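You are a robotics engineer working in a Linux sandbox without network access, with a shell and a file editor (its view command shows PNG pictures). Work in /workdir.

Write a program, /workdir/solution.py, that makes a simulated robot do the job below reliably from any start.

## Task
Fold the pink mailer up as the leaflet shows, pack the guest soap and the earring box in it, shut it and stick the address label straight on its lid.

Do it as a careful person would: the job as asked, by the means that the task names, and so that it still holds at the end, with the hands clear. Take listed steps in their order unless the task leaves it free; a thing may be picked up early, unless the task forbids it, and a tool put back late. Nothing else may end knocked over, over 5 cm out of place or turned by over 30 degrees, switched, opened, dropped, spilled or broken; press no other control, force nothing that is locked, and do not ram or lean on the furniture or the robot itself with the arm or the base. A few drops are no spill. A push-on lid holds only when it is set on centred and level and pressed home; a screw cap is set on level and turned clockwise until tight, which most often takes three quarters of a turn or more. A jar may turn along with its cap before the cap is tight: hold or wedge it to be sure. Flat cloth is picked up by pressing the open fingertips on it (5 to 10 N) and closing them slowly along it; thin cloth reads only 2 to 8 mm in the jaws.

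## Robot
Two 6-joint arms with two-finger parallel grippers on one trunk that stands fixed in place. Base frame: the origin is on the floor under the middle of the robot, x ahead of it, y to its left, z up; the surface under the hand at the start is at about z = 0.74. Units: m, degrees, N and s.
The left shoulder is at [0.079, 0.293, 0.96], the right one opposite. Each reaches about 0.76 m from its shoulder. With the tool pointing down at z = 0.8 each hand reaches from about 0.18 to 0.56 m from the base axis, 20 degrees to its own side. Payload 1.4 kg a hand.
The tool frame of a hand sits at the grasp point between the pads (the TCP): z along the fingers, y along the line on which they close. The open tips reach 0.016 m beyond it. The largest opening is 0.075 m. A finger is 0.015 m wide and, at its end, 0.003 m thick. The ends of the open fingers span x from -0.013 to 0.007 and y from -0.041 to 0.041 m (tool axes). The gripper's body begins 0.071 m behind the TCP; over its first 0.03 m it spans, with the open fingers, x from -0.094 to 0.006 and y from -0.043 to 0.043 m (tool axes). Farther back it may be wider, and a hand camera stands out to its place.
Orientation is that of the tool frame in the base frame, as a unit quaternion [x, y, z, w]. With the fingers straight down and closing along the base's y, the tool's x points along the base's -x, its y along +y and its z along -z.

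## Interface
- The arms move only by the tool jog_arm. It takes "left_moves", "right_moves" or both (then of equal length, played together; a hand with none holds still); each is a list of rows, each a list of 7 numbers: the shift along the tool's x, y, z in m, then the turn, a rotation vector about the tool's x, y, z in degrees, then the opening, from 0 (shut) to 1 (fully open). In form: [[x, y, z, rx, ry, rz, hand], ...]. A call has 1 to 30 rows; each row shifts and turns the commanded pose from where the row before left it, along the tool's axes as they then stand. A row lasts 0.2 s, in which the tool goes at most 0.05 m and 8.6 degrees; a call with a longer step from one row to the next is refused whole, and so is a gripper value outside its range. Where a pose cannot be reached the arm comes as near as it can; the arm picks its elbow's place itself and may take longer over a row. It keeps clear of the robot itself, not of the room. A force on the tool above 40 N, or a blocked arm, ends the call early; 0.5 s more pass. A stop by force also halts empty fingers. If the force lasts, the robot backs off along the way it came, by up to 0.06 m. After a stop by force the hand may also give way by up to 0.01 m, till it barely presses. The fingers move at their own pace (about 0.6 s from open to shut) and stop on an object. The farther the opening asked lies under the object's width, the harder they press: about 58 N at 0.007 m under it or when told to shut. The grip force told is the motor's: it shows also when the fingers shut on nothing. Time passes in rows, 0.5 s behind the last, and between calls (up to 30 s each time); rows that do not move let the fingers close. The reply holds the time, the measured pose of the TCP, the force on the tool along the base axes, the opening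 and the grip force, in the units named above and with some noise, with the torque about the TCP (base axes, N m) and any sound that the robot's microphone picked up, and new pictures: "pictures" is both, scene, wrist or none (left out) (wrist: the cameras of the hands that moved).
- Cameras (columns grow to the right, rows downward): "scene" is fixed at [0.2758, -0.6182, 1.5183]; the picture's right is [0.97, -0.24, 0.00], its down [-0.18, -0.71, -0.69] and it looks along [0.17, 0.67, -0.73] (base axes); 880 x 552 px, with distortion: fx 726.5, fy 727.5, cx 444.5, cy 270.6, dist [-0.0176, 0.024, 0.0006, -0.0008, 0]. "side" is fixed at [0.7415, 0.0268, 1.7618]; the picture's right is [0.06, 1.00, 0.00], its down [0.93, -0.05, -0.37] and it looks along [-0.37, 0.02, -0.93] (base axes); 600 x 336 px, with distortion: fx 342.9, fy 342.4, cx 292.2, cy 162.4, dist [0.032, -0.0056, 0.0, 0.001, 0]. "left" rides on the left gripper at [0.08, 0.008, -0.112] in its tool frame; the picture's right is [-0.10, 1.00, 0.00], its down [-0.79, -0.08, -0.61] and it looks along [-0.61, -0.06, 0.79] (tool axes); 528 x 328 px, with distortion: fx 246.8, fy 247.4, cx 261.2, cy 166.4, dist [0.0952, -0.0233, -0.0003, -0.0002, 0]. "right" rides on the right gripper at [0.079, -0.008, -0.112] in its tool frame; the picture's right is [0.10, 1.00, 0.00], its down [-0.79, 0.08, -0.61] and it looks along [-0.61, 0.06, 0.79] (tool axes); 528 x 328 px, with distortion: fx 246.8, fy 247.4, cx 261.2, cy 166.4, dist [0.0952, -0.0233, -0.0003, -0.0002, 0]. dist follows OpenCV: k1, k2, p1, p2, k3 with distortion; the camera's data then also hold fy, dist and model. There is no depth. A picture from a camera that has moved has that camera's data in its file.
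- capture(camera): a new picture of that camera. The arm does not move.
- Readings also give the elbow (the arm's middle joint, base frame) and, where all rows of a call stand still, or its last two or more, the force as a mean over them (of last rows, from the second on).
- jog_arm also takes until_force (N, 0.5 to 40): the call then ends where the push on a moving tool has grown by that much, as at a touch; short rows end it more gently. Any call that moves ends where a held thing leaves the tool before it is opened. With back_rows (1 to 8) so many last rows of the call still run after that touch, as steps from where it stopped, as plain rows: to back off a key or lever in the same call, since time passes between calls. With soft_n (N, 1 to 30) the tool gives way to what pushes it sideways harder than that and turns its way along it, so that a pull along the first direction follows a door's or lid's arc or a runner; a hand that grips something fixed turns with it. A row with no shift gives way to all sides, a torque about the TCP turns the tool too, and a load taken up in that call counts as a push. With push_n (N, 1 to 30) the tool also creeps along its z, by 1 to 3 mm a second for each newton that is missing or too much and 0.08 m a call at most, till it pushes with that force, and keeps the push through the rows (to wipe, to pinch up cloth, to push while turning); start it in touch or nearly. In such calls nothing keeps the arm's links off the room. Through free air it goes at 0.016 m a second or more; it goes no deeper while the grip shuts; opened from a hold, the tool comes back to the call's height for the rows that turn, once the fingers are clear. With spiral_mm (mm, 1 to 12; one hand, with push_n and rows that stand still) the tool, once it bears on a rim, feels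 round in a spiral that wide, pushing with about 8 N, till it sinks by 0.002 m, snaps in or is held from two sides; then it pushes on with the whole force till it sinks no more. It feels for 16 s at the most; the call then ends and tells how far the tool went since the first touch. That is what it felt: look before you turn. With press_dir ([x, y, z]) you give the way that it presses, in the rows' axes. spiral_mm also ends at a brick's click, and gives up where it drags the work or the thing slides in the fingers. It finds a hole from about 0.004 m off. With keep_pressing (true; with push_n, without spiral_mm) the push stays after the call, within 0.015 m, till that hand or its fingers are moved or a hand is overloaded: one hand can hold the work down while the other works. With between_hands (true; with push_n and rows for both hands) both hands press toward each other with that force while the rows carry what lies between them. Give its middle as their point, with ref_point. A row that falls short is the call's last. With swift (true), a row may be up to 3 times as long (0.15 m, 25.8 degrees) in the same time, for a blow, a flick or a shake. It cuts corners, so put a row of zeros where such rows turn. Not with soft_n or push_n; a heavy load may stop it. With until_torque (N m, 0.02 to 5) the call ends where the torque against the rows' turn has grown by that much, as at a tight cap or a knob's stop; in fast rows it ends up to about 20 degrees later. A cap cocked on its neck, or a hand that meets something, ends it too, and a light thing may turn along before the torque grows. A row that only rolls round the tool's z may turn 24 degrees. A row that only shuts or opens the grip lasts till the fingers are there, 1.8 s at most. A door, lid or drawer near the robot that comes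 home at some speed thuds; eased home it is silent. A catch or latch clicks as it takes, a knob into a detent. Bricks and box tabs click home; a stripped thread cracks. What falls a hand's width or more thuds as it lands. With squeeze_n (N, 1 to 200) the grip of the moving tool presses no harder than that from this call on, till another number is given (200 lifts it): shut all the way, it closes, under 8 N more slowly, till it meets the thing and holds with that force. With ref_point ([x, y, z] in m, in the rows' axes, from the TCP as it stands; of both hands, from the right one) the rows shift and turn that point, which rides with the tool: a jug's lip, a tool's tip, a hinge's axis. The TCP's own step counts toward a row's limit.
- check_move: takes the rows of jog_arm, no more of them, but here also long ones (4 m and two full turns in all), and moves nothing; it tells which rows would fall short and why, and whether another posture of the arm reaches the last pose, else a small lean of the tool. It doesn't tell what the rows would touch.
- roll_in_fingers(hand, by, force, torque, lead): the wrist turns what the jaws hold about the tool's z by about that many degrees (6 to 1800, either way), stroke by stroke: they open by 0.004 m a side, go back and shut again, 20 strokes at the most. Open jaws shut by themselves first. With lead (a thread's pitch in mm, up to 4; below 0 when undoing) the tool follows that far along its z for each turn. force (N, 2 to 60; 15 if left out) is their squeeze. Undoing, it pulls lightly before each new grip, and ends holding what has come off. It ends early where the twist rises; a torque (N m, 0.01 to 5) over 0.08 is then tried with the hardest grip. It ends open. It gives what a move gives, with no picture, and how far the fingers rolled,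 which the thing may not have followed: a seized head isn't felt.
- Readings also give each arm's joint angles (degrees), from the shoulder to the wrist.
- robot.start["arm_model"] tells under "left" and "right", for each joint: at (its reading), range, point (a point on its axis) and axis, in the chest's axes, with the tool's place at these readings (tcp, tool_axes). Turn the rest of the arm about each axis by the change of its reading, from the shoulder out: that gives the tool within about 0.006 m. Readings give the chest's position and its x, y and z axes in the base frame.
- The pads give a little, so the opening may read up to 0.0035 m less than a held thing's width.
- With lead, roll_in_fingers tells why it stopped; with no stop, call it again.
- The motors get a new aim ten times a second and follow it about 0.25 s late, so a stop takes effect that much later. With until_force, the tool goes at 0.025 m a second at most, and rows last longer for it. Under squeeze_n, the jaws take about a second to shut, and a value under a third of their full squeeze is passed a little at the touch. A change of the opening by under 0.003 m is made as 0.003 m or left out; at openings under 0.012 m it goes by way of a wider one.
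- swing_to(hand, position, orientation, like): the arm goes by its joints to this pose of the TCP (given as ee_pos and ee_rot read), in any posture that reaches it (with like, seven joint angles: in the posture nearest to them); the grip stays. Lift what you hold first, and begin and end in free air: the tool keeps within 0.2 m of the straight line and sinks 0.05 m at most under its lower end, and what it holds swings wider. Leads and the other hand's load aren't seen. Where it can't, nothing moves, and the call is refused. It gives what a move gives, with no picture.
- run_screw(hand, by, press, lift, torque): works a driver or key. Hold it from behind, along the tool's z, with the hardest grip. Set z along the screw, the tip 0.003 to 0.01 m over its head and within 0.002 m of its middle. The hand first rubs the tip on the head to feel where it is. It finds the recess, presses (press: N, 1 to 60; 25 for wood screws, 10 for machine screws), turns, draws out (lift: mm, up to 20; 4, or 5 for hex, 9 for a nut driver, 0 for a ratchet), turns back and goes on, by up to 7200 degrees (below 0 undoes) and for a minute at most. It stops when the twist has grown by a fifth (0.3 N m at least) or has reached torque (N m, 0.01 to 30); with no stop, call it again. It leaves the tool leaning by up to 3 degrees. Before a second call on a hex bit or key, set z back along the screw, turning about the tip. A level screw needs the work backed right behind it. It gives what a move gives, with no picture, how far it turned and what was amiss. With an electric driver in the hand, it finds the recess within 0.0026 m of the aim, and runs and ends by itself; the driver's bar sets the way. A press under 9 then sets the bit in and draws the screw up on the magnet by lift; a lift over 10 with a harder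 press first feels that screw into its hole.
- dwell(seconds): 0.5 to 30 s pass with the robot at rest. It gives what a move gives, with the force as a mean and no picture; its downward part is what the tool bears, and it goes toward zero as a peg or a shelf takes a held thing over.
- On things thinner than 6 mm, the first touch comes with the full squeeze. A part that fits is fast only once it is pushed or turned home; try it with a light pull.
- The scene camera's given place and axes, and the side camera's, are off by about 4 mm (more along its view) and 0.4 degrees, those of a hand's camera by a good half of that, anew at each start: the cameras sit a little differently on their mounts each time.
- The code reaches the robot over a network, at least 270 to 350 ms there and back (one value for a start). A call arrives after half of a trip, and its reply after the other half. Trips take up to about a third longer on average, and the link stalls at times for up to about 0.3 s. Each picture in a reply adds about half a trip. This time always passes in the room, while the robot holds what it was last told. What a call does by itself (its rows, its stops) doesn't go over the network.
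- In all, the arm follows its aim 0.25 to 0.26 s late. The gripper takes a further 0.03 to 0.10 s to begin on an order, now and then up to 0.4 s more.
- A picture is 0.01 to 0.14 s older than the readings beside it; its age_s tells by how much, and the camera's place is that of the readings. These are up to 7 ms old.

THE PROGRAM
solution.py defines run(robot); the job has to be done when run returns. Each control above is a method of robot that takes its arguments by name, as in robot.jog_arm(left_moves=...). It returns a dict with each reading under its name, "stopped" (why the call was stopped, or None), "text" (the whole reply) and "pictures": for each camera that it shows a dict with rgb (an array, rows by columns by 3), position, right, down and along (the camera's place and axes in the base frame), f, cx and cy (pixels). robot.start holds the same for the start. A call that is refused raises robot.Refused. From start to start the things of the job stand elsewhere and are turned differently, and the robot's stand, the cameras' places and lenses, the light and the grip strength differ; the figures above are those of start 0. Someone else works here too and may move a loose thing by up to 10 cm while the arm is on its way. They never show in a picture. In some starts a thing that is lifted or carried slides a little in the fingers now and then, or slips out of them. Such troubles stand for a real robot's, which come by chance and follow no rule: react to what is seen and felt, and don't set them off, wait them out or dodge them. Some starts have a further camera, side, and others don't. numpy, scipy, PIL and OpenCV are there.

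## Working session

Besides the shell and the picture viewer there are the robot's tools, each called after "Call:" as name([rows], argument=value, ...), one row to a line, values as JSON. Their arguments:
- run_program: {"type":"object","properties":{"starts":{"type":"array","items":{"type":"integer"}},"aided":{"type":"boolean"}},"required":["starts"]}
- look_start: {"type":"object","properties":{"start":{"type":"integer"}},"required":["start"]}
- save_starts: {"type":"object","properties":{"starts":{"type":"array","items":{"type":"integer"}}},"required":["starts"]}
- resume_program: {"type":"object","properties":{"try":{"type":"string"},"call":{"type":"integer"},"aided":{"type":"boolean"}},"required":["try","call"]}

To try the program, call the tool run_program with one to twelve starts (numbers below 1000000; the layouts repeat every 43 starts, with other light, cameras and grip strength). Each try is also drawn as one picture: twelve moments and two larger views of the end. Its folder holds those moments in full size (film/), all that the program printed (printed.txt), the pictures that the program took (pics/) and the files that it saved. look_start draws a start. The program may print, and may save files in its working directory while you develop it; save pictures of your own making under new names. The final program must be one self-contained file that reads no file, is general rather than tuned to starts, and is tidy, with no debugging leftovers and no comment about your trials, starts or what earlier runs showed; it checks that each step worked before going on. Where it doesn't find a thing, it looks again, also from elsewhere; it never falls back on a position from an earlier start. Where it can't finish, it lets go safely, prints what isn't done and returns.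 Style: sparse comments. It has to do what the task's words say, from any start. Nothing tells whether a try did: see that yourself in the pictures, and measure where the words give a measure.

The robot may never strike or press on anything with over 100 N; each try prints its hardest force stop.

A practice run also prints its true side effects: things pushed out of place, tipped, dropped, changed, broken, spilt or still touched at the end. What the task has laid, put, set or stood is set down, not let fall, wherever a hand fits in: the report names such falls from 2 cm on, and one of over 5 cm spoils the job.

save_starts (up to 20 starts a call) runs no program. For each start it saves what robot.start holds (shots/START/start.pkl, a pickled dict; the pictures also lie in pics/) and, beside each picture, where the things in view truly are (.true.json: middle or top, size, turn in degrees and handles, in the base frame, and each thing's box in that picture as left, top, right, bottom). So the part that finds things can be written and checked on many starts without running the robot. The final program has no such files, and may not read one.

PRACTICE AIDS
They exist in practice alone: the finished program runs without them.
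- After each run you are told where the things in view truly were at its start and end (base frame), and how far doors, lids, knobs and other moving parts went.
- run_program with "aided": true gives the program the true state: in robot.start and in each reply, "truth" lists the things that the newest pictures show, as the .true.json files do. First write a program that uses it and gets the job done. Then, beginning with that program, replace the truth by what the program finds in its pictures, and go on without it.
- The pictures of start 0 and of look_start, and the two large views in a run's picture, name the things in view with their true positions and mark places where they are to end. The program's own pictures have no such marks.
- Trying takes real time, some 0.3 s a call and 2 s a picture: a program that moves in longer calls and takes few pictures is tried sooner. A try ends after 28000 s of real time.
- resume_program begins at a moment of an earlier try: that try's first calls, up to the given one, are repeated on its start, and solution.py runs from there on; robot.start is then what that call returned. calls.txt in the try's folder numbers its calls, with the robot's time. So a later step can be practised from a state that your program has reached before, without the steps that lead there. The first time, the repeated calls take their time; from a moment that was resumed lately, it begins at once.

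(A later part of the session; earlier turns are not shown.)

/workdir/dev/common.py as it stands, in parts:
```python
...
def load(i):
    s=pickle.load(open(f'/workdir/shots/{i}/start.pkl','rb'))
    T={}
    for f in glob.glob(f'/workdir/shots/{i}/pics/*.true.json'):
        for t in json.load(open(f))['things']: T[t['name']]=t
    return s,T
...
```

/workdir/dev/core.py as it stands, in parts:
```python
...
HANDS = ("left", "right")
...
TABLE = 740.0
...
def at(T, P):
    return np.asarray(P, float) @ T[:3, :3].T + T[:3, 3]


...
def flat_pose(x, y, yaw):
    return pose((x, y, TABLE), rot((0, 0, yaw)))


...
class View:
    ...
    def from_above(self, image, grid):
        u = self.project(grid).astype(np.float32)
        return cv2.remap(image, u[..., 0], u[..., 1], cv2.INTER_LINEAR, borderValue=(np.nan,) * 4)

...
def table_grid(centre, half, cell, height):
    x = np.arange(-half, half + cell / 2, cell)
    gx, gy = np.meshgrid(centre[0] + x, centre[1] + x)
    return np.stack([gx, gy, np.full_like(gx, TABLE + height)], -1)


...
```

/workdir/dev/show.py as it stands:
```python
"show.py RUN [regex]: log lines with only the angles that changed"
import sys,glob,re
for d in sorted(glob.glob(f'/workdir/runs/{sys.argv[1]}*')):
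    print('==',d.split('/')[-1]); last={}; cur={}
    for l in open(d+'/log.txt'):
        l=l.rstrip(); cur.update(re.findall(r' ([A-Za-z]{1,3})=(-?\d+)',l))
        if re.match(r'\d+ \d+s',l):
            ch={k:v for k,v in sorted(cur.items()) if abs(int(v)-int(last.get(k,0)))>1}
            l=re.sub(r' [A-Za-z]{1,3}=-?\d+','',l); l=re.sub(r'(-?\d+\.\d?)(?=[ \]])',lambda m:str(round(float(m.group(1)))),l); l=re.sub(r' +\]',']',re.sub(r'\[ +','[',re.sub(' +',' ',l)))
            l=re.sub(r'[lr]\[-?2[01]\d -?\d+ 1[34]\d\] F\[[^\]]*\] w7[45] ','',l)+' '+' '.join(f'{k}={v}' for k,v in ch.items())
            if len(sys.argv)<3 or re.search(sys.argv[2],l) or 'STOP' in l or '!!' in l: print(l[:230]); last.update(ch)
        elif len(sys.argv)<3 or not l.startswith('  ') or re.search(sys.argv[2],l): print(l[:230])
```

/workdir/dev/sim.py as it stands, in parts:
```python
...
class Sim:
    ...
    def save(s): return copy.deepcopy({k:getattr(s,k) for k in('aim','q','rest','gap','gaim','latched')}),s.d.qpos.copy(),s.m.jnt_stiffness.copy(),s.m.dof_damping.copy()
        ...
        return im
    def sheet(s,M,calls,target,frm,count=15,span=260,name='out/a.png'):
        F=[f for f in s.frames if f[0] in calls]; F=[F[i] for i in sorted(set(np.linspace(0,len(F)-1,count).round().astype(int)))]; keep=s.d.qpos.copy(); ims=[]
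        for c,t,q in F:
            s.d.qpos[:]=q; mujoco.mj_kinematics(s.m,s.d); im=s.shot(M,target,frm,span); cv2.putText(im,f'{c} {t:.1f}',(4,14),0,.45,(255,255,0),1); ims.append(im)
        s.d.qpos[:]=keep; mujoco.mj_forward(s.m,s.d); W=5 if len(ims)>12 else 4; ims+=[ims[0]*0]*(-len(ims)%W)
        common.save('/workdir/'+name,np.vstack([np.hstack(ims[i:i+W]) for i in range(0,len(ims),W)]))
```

```bash
cd /workdir; for r in 041 043 044; do for d in runs/${r}_start*; do echo -n "$(basename $d | cut -c10-):$(grep -E '^[0-9]+ [0-9]+s' $d/log.txt | tail -1 | cut -d' ' -f1,2 | tr ' ' '/')/$(grep '^wall' $d/log.txt | cut -d' ' -f2)  "; done; echo; done; python3 dev/show.py 044 'fold_front|let_up|TROUBLE' | cut -c1-170 | awk '/==/{n++} n<=2'
```

```text
0:83/214s/733  1:3/9s/33  13:147/430s/1850  18:111/343s/1327  20:101/313s/1194  25:3/9s/20  4:122/365s/1590  6:105/328s/1245  61:127/392s/1648  63:111/340s/1330  
0:119/352s/1619  1:110/317s/1404  13:67/199s/1037  18:73/212s/982  20:75/222s/1112  21:138/420s/1874  25:113/341s/1567  36:83/222s/1045  4:110/344s/1593  6:88/265s/1202  
13:135/392s/1962  18:150/434s/2101  21:143/432s/2047  25:132/386s/1899  36:144/420s/2099  4:127/389s/1967  
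== 044_start13
21 59s let_up:235 l[-55 75 4] F[-4 -1 24] w0 r[104 78 74] F[-1 0 -3] w24 M(-11,-16,-3) RBE=19
26 74s fold_back_ear:255 l[-45 78 8] F[-2 -2 7] w0 r[44 77 18] F[2 -6 1] w25 M(6,-15,-2) STOP row 5 (right hand): the force on the tool passed its limit at 40 RBE=171
TROUBLE fold_back_ear stopped in row 5 (right hand): the force on the tool passed its limit at 40 N (the readings are from after the stop); the commanded pose is now the 
35 99s let_up:235 l[-105 78 73] F[0 1 -1] w25 r[49 76 5] F[2 -1 21] w0 M(6,-15,-2) LBE=92 RBE=92
44 130s fold_front:282 r[22 100 8] F[0 6 17] w0 M(6,-15,-2,t22) B=22 RBE=90
45 135s fold_front:287 l[-38 -39 27] F[-1 -2 1] w75 M(6,-15,-2,t22) 
46 138s fold_front:290 r[49 -2 4] F[8 -2 31] w0 M(6,-31,-13) B=8 F=51 RBE=92
47 141s fold_front:296 l[-38 -9 59] F[-1 -6 4] w31 r[49 22 4] F[5 2 21] w0 M(5,-7,-7) B=16 F=110 RBE=88
48 144s fold_front:302 l[-31 7 32] F[1 -6 17] w25 r[53 20 3] F[0 3 19] w0 M(10,-12,-2) F=154 LFE=-52 RFE=-52
49 146s let_up:235 l[-33 -68 90] F[0 4 -2] w25 r[52 22 4] F[0 0 20] w0 M(10,-12,-2) F=81 LFE=-30 RFE=-30
58 169s fold_front_ear:326 r[52 16 4] F[2 -2 24] w0 M(8,-17,-2) 
59 176s fold_front_ear:336 l[-56 -51 30] F[0 5 0] w13 M(8,-15,-2) F=85 LFE=168
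60 177s fold_front_ear:336 l[-57 -49 30] F[1 3 0] w7 M(8,-15,-2) F=89 LFE=172
61 180s fold_front_ear:339 l[-112 -50 82] F[0 0 -3] w55 M(8,-15,-2) F=78 LFE=76
64 190s fold_front_ear:326 l[-49 13 4] F[-1 -1 24] w0 M(8,-18,-2) 
65 197s fold_front_ear:336 r[57 -50 31] F[0 3 3] w7 M(8,-15,-2) F=90 RFE=172
66 198s fold_front_ear:336 r[57 -50 31] F[0 3 4] w7 M(8,-15,-2) 
67 202s fold_front_ear:339 r[110 -51 84] F[0 1 -3] w58 M(8,-15,-2) F=77 RFE=95
111 337s roll_side:393 r[86 -6 16] F[-3 1 0] w10 M(3,-17,-3,t2) STOP row 4 (right hand): the held thing left the tool; the commanded B=90 F=80 LBE=90 LFE=90 LI=117 LT=62 
wall 1962
== 044_start18
17 48s let_up:235 l[-48 76 5] F[-1 -2 20] w0 r[104 78 69] F[-1 2 -2] w25 M(-11,-0,2) RBE=92
24 71s let_up:235 l[-105 80 72] F[0 -1 -2] w25 r[47 76 2] F[-1 1 14] w0 M(-11,-0,2) LBE=92
33 103s fold_front:282 r[23 86 2] F[-2 5 12] w0 M(-11,6,2,t26) B=26
34 107s fold_front:287 l[-37 -33 27] F[-2 -3 2] w75 M(-12,0,2,t26) 
35 111s fold_front:290 r[30 20 5] F[5 0 28] w0 M(-12,-4,2,t17) F=14 LW=3 RW=4
36 114s fold_front:296 l[-47 -25 45] F[-4 -10 -1] w30 r[29 28 3] F[0 3 21] w0 M(-18,11,-6,t8) B=24 F=64 RFE=-2 RW=2
TROUBLE fold_front the front wall did not come up ['fold_front:299']
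39 121s fold_front:282 l[-190 -92 142] F[1 -3 -1] w75 r[32 23 1] F[-1 0 20] w0 M(-12,-10,2) F=31 LW=0 RW=0
40 126s fold_front:287 l[-38 -57 28] F[-1 -3 1] w75 M(-12,-3,2) 
41 128s fold_front:296 l[-43 -22 49] F[-1 -9 2] w31 r[32 31 0] F[-1 2 17] w0 M(-15,6,-4) F=90
42 131s fold_front:302 l[-38 0 30] F[0 -9 23] w26 r[34 26 0] F[0 3 17] w0 M(-13,-1,-0) F=149 LFE=-33 RFE=-33
43 133s let_up:235 l[-34 -68 88] F[-1 3 -1] w25 r[33 28 1] F[0 2 19] w0 M(-13,-1,-0) F=79 LFE=-27 RFE=-27
51 156s slide:532 l[-62 -14 9] F[-1 -4 1] w0 r[49 23 6] F[-1 2 3] w0 M(-16,-8,6) STOP row 4 (right hand): the force on the tool passed its limit at 40 B=6 RBE=100
TROUBLE bring stopped in row 4 (right hand): the force on the tool passed its limit at 40 N (the readings are from after the stop); the commanded pose is now the measured
56 166s fold_front_ear:326 l[-193 -79 140] F[0 3 0] w75 r[49 15 2] F[-1 0 18] w0 M(-12,-3,2) B=9 RBE=92
57 174s fold_front_ear:336 l[-58 -46 29] F[-1 5 0] w22 M(-12,-2,1) F=83 LFE=156
58 176s fold_front_ear:336 l[-56 -49 29] F[-3 -4 0] w8 M(-12,-4,2) F=89 LFE=172
59 179s fold_front_ear:339 l[-113 -50 83] F[1 0 -4] w58 M(-12,-4,2) F=76 LFE=93
62 188s fold_front_ear:326 l[-47 16 5] F[-2 -4 23] w0 M(-12,-4,2) 
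63 196s fold_front_ear:336 r[56 -52 29] F[1 1 2] w7 M(-11,-2,2) F=90 RFE=172
64 199s fold_front_ear:339 r[112 -52 82] F[0 0 -3] w58 M(-11,-2,2) F=78 RFE=93
wall 2101
```

```bash
cd /workdir; cat dev/common.py; python3 - <<'E'
import sys; sys.path.insert(0,'dev')
import common,json,glob
st,T=common.load(4)
print([ (k) for k in T if not k.startswith('pink mailer ')]); 
for k in T:
    if not k.startswith('pink mailer '): print(k,T[k])
print(st.keys())
E
cat /tmp/tab.py | head -30
```

```text
import json,glob,pickle,os,math
import numpy as np, cv2
def load(i):
    s=pickle.load(open(f'/workdir/shots/{i}/start.pkl','rb'))
    T={}
    for f in glob.glob(f'/workdir/shots/{i}/pics/*.true.json'):
        for t in json.load(open(f))['things']: T[t['name']]=t
    return s,T
def project(c,P):
    P=np.asarray(P,float)
    d=P-np.asarray(c['position'])
    z=d@np.asarray(c['along']); x=d@np.asarray(c['right'])/z; y=d@np.asarray(c['down'])/z
    k1,k2,p1,p2,k3=c['dist']
    r2=x*x+y*y; g=1+k1*r2+k2*r2*r2+k3*r2**3
    xd=x*g+2*p1*x*y+p2*(r2+2*x*x); yd=y*g+p1*(r2+2*y*y)+2*p2*x*y
    bad=(z<0.02)|(r2>2.2)
    u=np.where(bad,-1e4,c['f']*xd+c['cx']); v=np.where(bad,-1e4,c['fy']*yd+c['cy'])
    return np.stack([u,v],-1)
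def rectify(c,o,ex,ey,w,h,res):
    u,v=np.meshgrid(np.arange(w),np.arange(h))
    P=np.asarray(o)+res*((u-w/2)[...,None]*np.asarray(ex)+(v-h/2)[...,None]*np.asarray(ey))
    m=project(c,P).astype(np.float32)
    return cv2.remap(np.ascontiguousarray(c['rgb']),m[...,0],m[...,1],cv2.INTER_CUBIC)
def save(n,im): cv2.imwrite(n,im[...,::-1])
['pink mailer', 'guest soap', 'earring box', 'address label']
pink mailer {'name': 'pink mailer', 'centre': [0.468, 0.057, 0.741], 'size': [0.186, 0.103, 0.003], 'yaw': -105.0, 'tilt': 0, 'foot_top_z': [0.74, 0.743], 'box': [79, 125, 214, 190]}
guest soap {'name': 'guest soap', 'centre': [0.55, 0.389, 0.749], 'size': [0.07, 0.045, 0.018], 'yaw': 145.0, 'tilt': 0, 'foot_top_z': [0.74, 0.758], 'box': [354, 162, 380, 181]}
earring box {'name': 'earring box', 'centre': [0.404, 0.296, 0.749], 'size': [0.05, 0.05, 0.018], 'yaw': -113.0, 'tilt': 0, 'foot_top_z': [0.74, 0.758], 'box': [279, 91, 327, 136]}
address label {'name': 'address label', 'centre': [0.543, -0.255, 0.815], 'size': [0.09, 0.066, 0.0], 'yaw': -104.0, 'tilt': 0, 'foot_top_z': [0.815, 0.816], 'box': [-19, 242, -2, 260]}
dict_keys(['stopped', 'text', 'clock', 'left_ee_pos', 'left_ee_rot', 'left_contact_force', 'left_moment', 'left_width', 'left_grasp_force', 'left_joint angles', 'left_elbow', 'right_ee_pos', 'right_ee_rot', 'right_contact_force', 'right_moment', 'right_width', 'right_grasp_force', 'right_joint angles', 'right_elbow', 'chest position', 'chest axes', 'pictures', 'arm_model'])
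import sys,pickle,glob; sys.path.insert(0,'/workdir/dev')
from harness import *
for d in sorted(sum((glob.glob(f'/workdir/runs/{a}') for a in sys.argv[1:]),[])):
    try: L=pickle.load(open(d+'/log.pkl','rb'))
    except Exception: continue
    first=True
    for e in L:
        M,A,O=truth_of(e)
        for h,s in SIDE.items():
            w,t,i=[A.get(h+' '+k) for k in('wall','top','inner')]
            if None in (w,t,i) or w+t+i<215: continue
            if first: print('==',d.split('/')[-1]); first=False
            T=panel_poses({h+' wall':w,h+' top':t,h+' inner':i})[h+' inner']; p=at(T,(s*(161.1+59.5),0,1.5))
            F=np.array(e[h+'_contact_force']); 
            tip=''
            print(e['n'],e['tag'][:14],h[0],f"W{w:.1f} T{t:.1f} I{i:.1f} end X{s*p[0]:.1f} z{p[2]:.1f} BE{A.get(h+' back ear',0):.0f} FE{A.get(h+' front ear',0):.0f} B{A.get('back',0):.0f} F{A.get('front',0):.0f} w{1000*e[h+'_width']:.1f} g{e[h+'_grasp_force']:.0f} Fz{F[2]:.0f}",e.get('heard','') or '')
```

```bash
cd /workdir; cat > /tmp/lay.py <<'E'
import sys; sys.path.insert(0,'/workdir/dev')
from harness import *
ims=[]
for n in map(int,sys.argv[1:]):
    st,T=common.load(n); v=View(st['pictures']['scene'])
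    y,x=np.meshgrid(np.arange(700,-700,-3.5),np.arange(900,120,-3.5)); g=np.stack([x,y,np.full_like(x,TABLE)],-1)
    im=np.nan_to_num(v.from_above(v.rgb.astype(np.float32),g)).astype(np.uint8).copy()
    px=lambda P:np.round(np.c_[(700-P[:,1])/3.5,(900-P[:,0])/3.5]).astype(np.int32)
    for k,c in (('guest soap',(255,255,0)),('earring box',(0,255,255)),('address label',(0,0,255))):
        if k in T:
            t=T[k]; a,b=500*np.array(t['size'][:2]); M=flat_pose(1000*t['centre'][0],1000*t['centre'][1],t['yaw'])
            cv2.polylines(im,[px(at(M,[(-a,-b,0),(a,-b,0),(a,b,0),(-a,b,0)]))],True,c,1)
            if k=='address label': cv2.polylines(im,[px(at(M,[(-60,-9,0),(60,-9,0),(60,109,0),(-60,109,0)]))],True,c,1)
    cv2.putText(im,str(n),(5,18),0,0.6,(255,0,0),2); ims.append(im)
while len(ims)%4: ims.append(ims[0]*0)
common.save('out/a.png',np.vstack([np.hstack(ims[i:i+4]) for i in range(0,len(ims),4)]))
E
python3 /tmp/lay.py $(seq 0 19); cp out/a.png out/b.png; python3 /tmp/lay.py $(seq 20 42)
```

```text
(no output)
```

View /workdir/out/b.png

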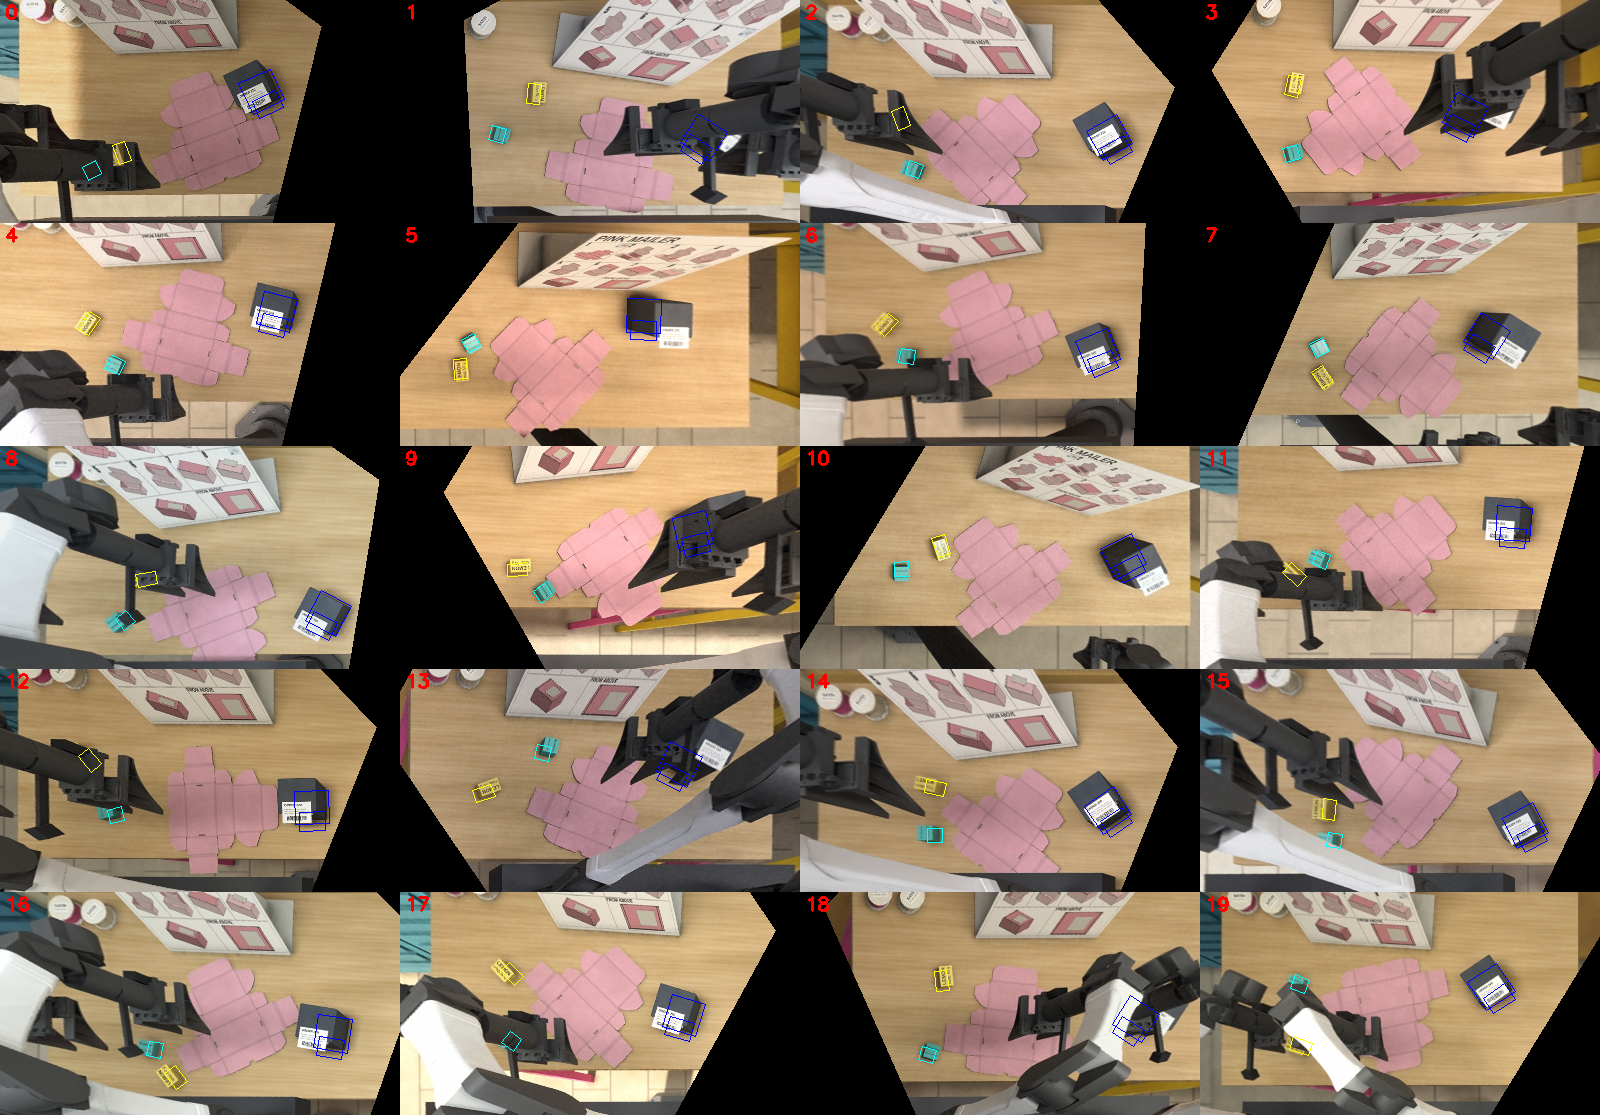

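View /workdir/out/a.png

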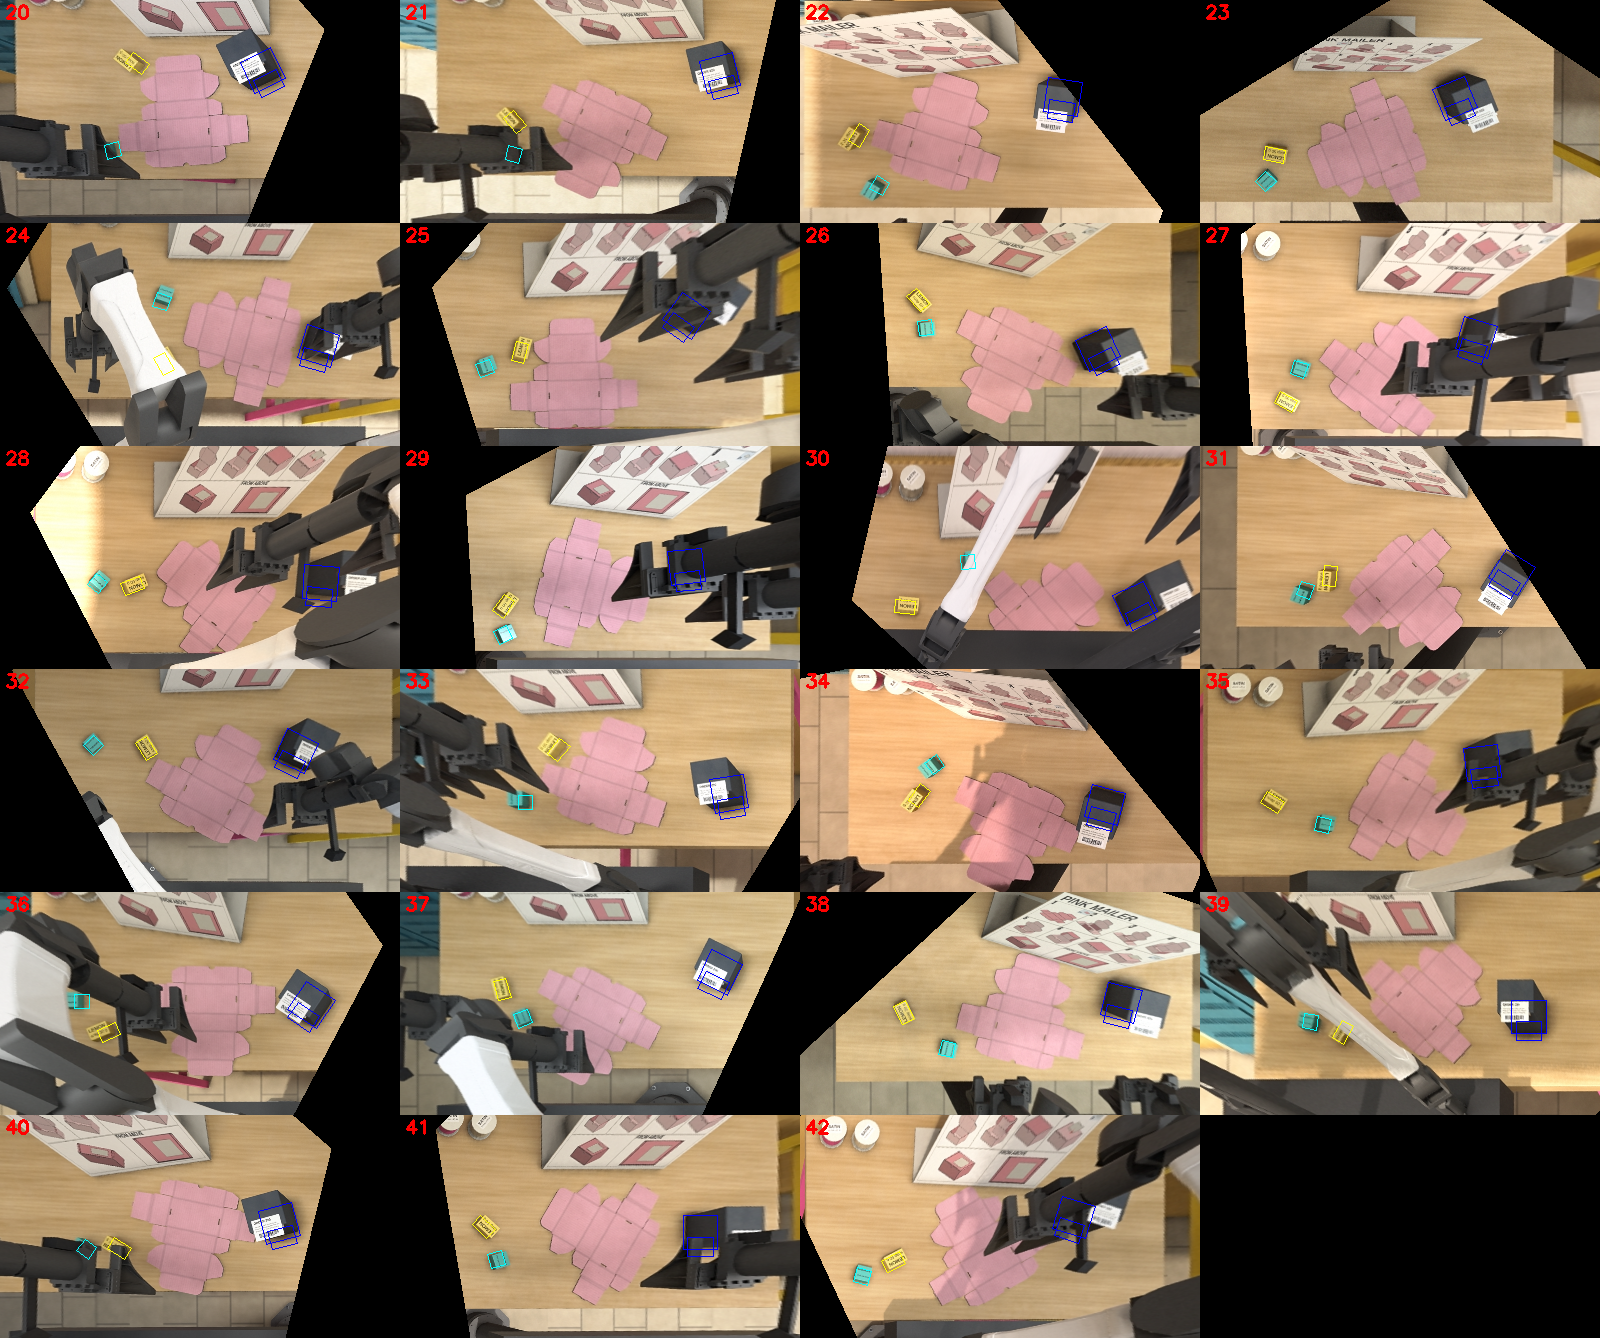

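```bash
cd /workdir; python3 - <<'E'
import sys; sys.path.insert(0,'dev')
from harness import *
R=[]
for n in (8,22,28,30,26,34):
    st,T=common.load(n); R.append(np.hstack([cv2.resize(st['pictures'][h]['rgb'],None,fx=0.75,fy=0.75,interpolation=cv2.INTER_AREA) for h in HANDS]))
common.save('out/a.png',np.vstack([np.hstack(R[i:i+2]) for i in (0,2,4)]))
for n in range(43):
    st,T=common.load(n); f=lambda k:(f"{1000*T[k]['centre'][0]:.0f},{1000*T[k]['centre'][1]:.0f},{T[k]['yaw']:.0f}" if k in T else '-')
    print(n,f('pink mailer'),'|',f('address label'),end='   ' if n%3!=2 else '\n')
E
```

```text
0 386,-60,-70 | 536,-235,-65   1 285,-17,-102 | 378,-335,-123   2 342,98,-135 | 377,-407,-60
3 505,99,38 | 454,-205,-116   4 468,57,-105 | 543,-255,-104   5 338,148,-45 | 526,-151,-92
6 460,20,-66 | 409,-360,-68   7 439,33,141 | 463,-277,-122   8 346,-45,111 | 271,-424,-118
9 521,-14,124 | 555,-334,-77   10 408,-54,-53 | 471,-454,-63   11 503,50,-139 | 579,-393,-94
12 398,-13,-177 | 367,-392,-88   13 351,52,-112 | 523,-252,-118   14 297,-7,-126 | 365,-405,-56
15 446,-47,-40 | 310,-460,-62   16 402,-146,-65 | 356,-455,-99   17 469,62,-134 | 422,-277,-107
18 361,-16,-96 | 414,-447,-123   19 544,50,102 | 528,-346,-56   20 438,45,-86 | 610,-240,-64
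21 468,-17,65 | 596,-430,-76   22 379,215,-107 | 513,-212,-98   23 394,61,21 | 511,-209,-68
24 471,-206,-14 | 423,-399,-107   25 292,95,-88 | 536,-273,-125   26 469,-67,64 | 416,-362,-65
27 324,85,-127 | 452,-251,-107   28 344,-91,-38 | 372,-416,-95   29 415,108,166 | 429,-306,-84
30 277,-112,-138 | 305,-491,-66   31 438,10,134 | 417,-363,-122   32 441,-26,-118 | 568,-314,-115
33 454,-19,-108 | 415,-459,-81   34 402,-63,66 | 377,-353,-105   35 441,26,149 | 523,-294,-83
36 528,-51,89 | 464,-361,-124   37 487,8,63 | 575,-396,-116   38 406,-68,-104 | 466,-411,-104
39 492,-55,-133 | 414,-450,-90   40 540,17,78 | 473,-288,-75   41 454,-46,-31 | 441,-350,-90
42 378,34,-60 | 496,-242,-108   
```

View /workdir/out/a.png

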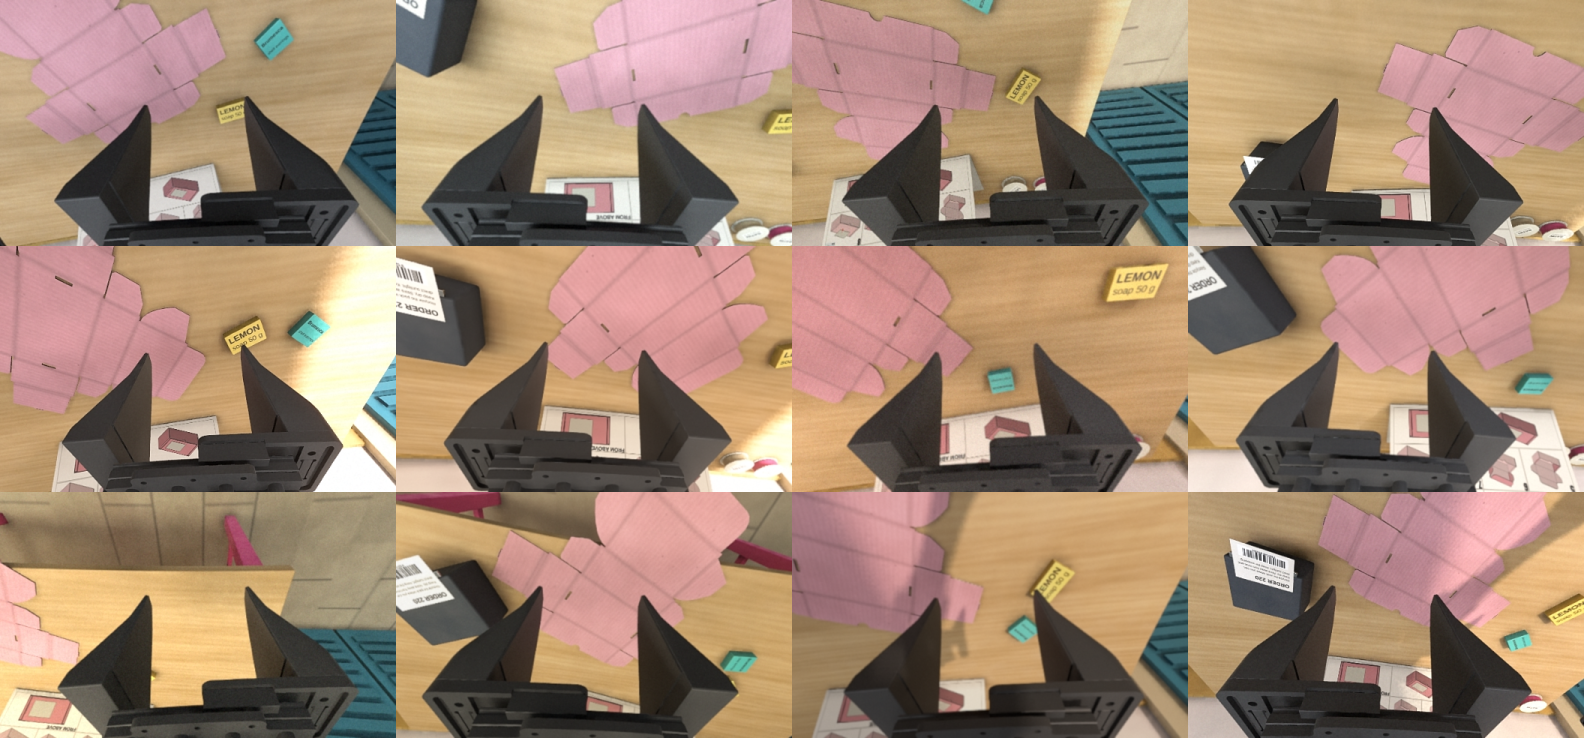

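```bash
cd /workdir; cp dev/core.py dev/core_ctx14.py; cp dev/job.py dev/job_ctx14.py; cp dev/first.py dev/first_ctx14.py; cat > /tmp/col.py <<'E'
import sys; sys.path.insert(0,'/workdir/dev')
from harness import *
np.set_printoptions(precision=2)
D={}
for n in range(43):
    st,T=common.load(n)
    for cam in st['pictures']:
        v=View(st['pictures'][cam]); red=v.log[...,0]-v.log[...,1]; im=np.dstack([red,v.pink,v.light]).astype(np.float32)
        g=v.from_above(im,table_grid((500,0),300,10,0)).reshape(-1,3); g=g[(g[:,1]<-0.17)&(g[:,2]>v.dark)]
        if len(g)<50: continue
        w=np.median(g,0); D.setdefault('wood',[]).append(w); D.setdefault('woodlo',[]).append(np.percentile(g,3,axis=0)-w); D.setdefault('woodhi',[]).append(np.percentile(g,97,axis=0)-w)
        if cam in HANDS: continue
        for k in ('guest soap','earring box','address label','pink mailer'):
            if k not in T: continue
            t=T[k]; M=flat_pose(1000*t['centre'][0],1000*t['centre'][1],t['yaw']); a,b=350*np.array(t['size'][:2]); gx,gy=np.meshgrid(np.linspace(-a,a,12),np.linspace(-b,b,12))
            s=v.from_above(im,at(M,np.stack([gx,gy,gx*0+1000*t['foot_top_z'][1]-TABLE],-1))).reshape(-1,3); s=s[s[:,2]>v.dark+0.1]
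            if len(s)>80: D.setdefault(k,[]).append(np.r_[np.median(s,0)-w,np.median(s,0)[:2]])
for k,a in D.items(): print(k,len(a),*[np.percentile(a,p,axis=0) for p in (2,50,98)])
E
python3 /tmp/col.py
```

```text
wood 172 [ 0.11 -0.38  4.89] [ 0.17 -0.3   5.11] [ 0.24 -0.24  5.29]
woodlo 172 [-0.11 -0.23 -0.54] [-0.03 -0.04 -0.25] [-0.02 -0.03 -0.13]
woodhi 172 [0.01 0.04 0.06] [0.02 0.08 0.1 ] [0.04 0.18 0.25]
guest soap 72 [-0.16 -0.31 -0.17  0.   -0.65] [-0.06 -0.25  0.02  0.1  -0.54] [-0.04  0.22  0.3   0.16 -0.06]
address label 73 [-0.2   0.25  0.27 -0.03 -0.06] [-0.16  0.28  0.38  0.   -0.01] [-0.13  0.32  0.43  0.04  0.01]
pink mailer 83 [ 0.1   0.31 -0.03  0.23 -0.03] [0.12 0.33 0.09 0.29 0.03] [0.13 0.36 0.16 0.35 0.09]
earring box 68 [-0.8   0.21 -0.21 -0.66 -0.13] [-0.69  0.24 -0.06 -0.52 -0.06] [-0.19  0.31  0.47 -0.    0.01]
```

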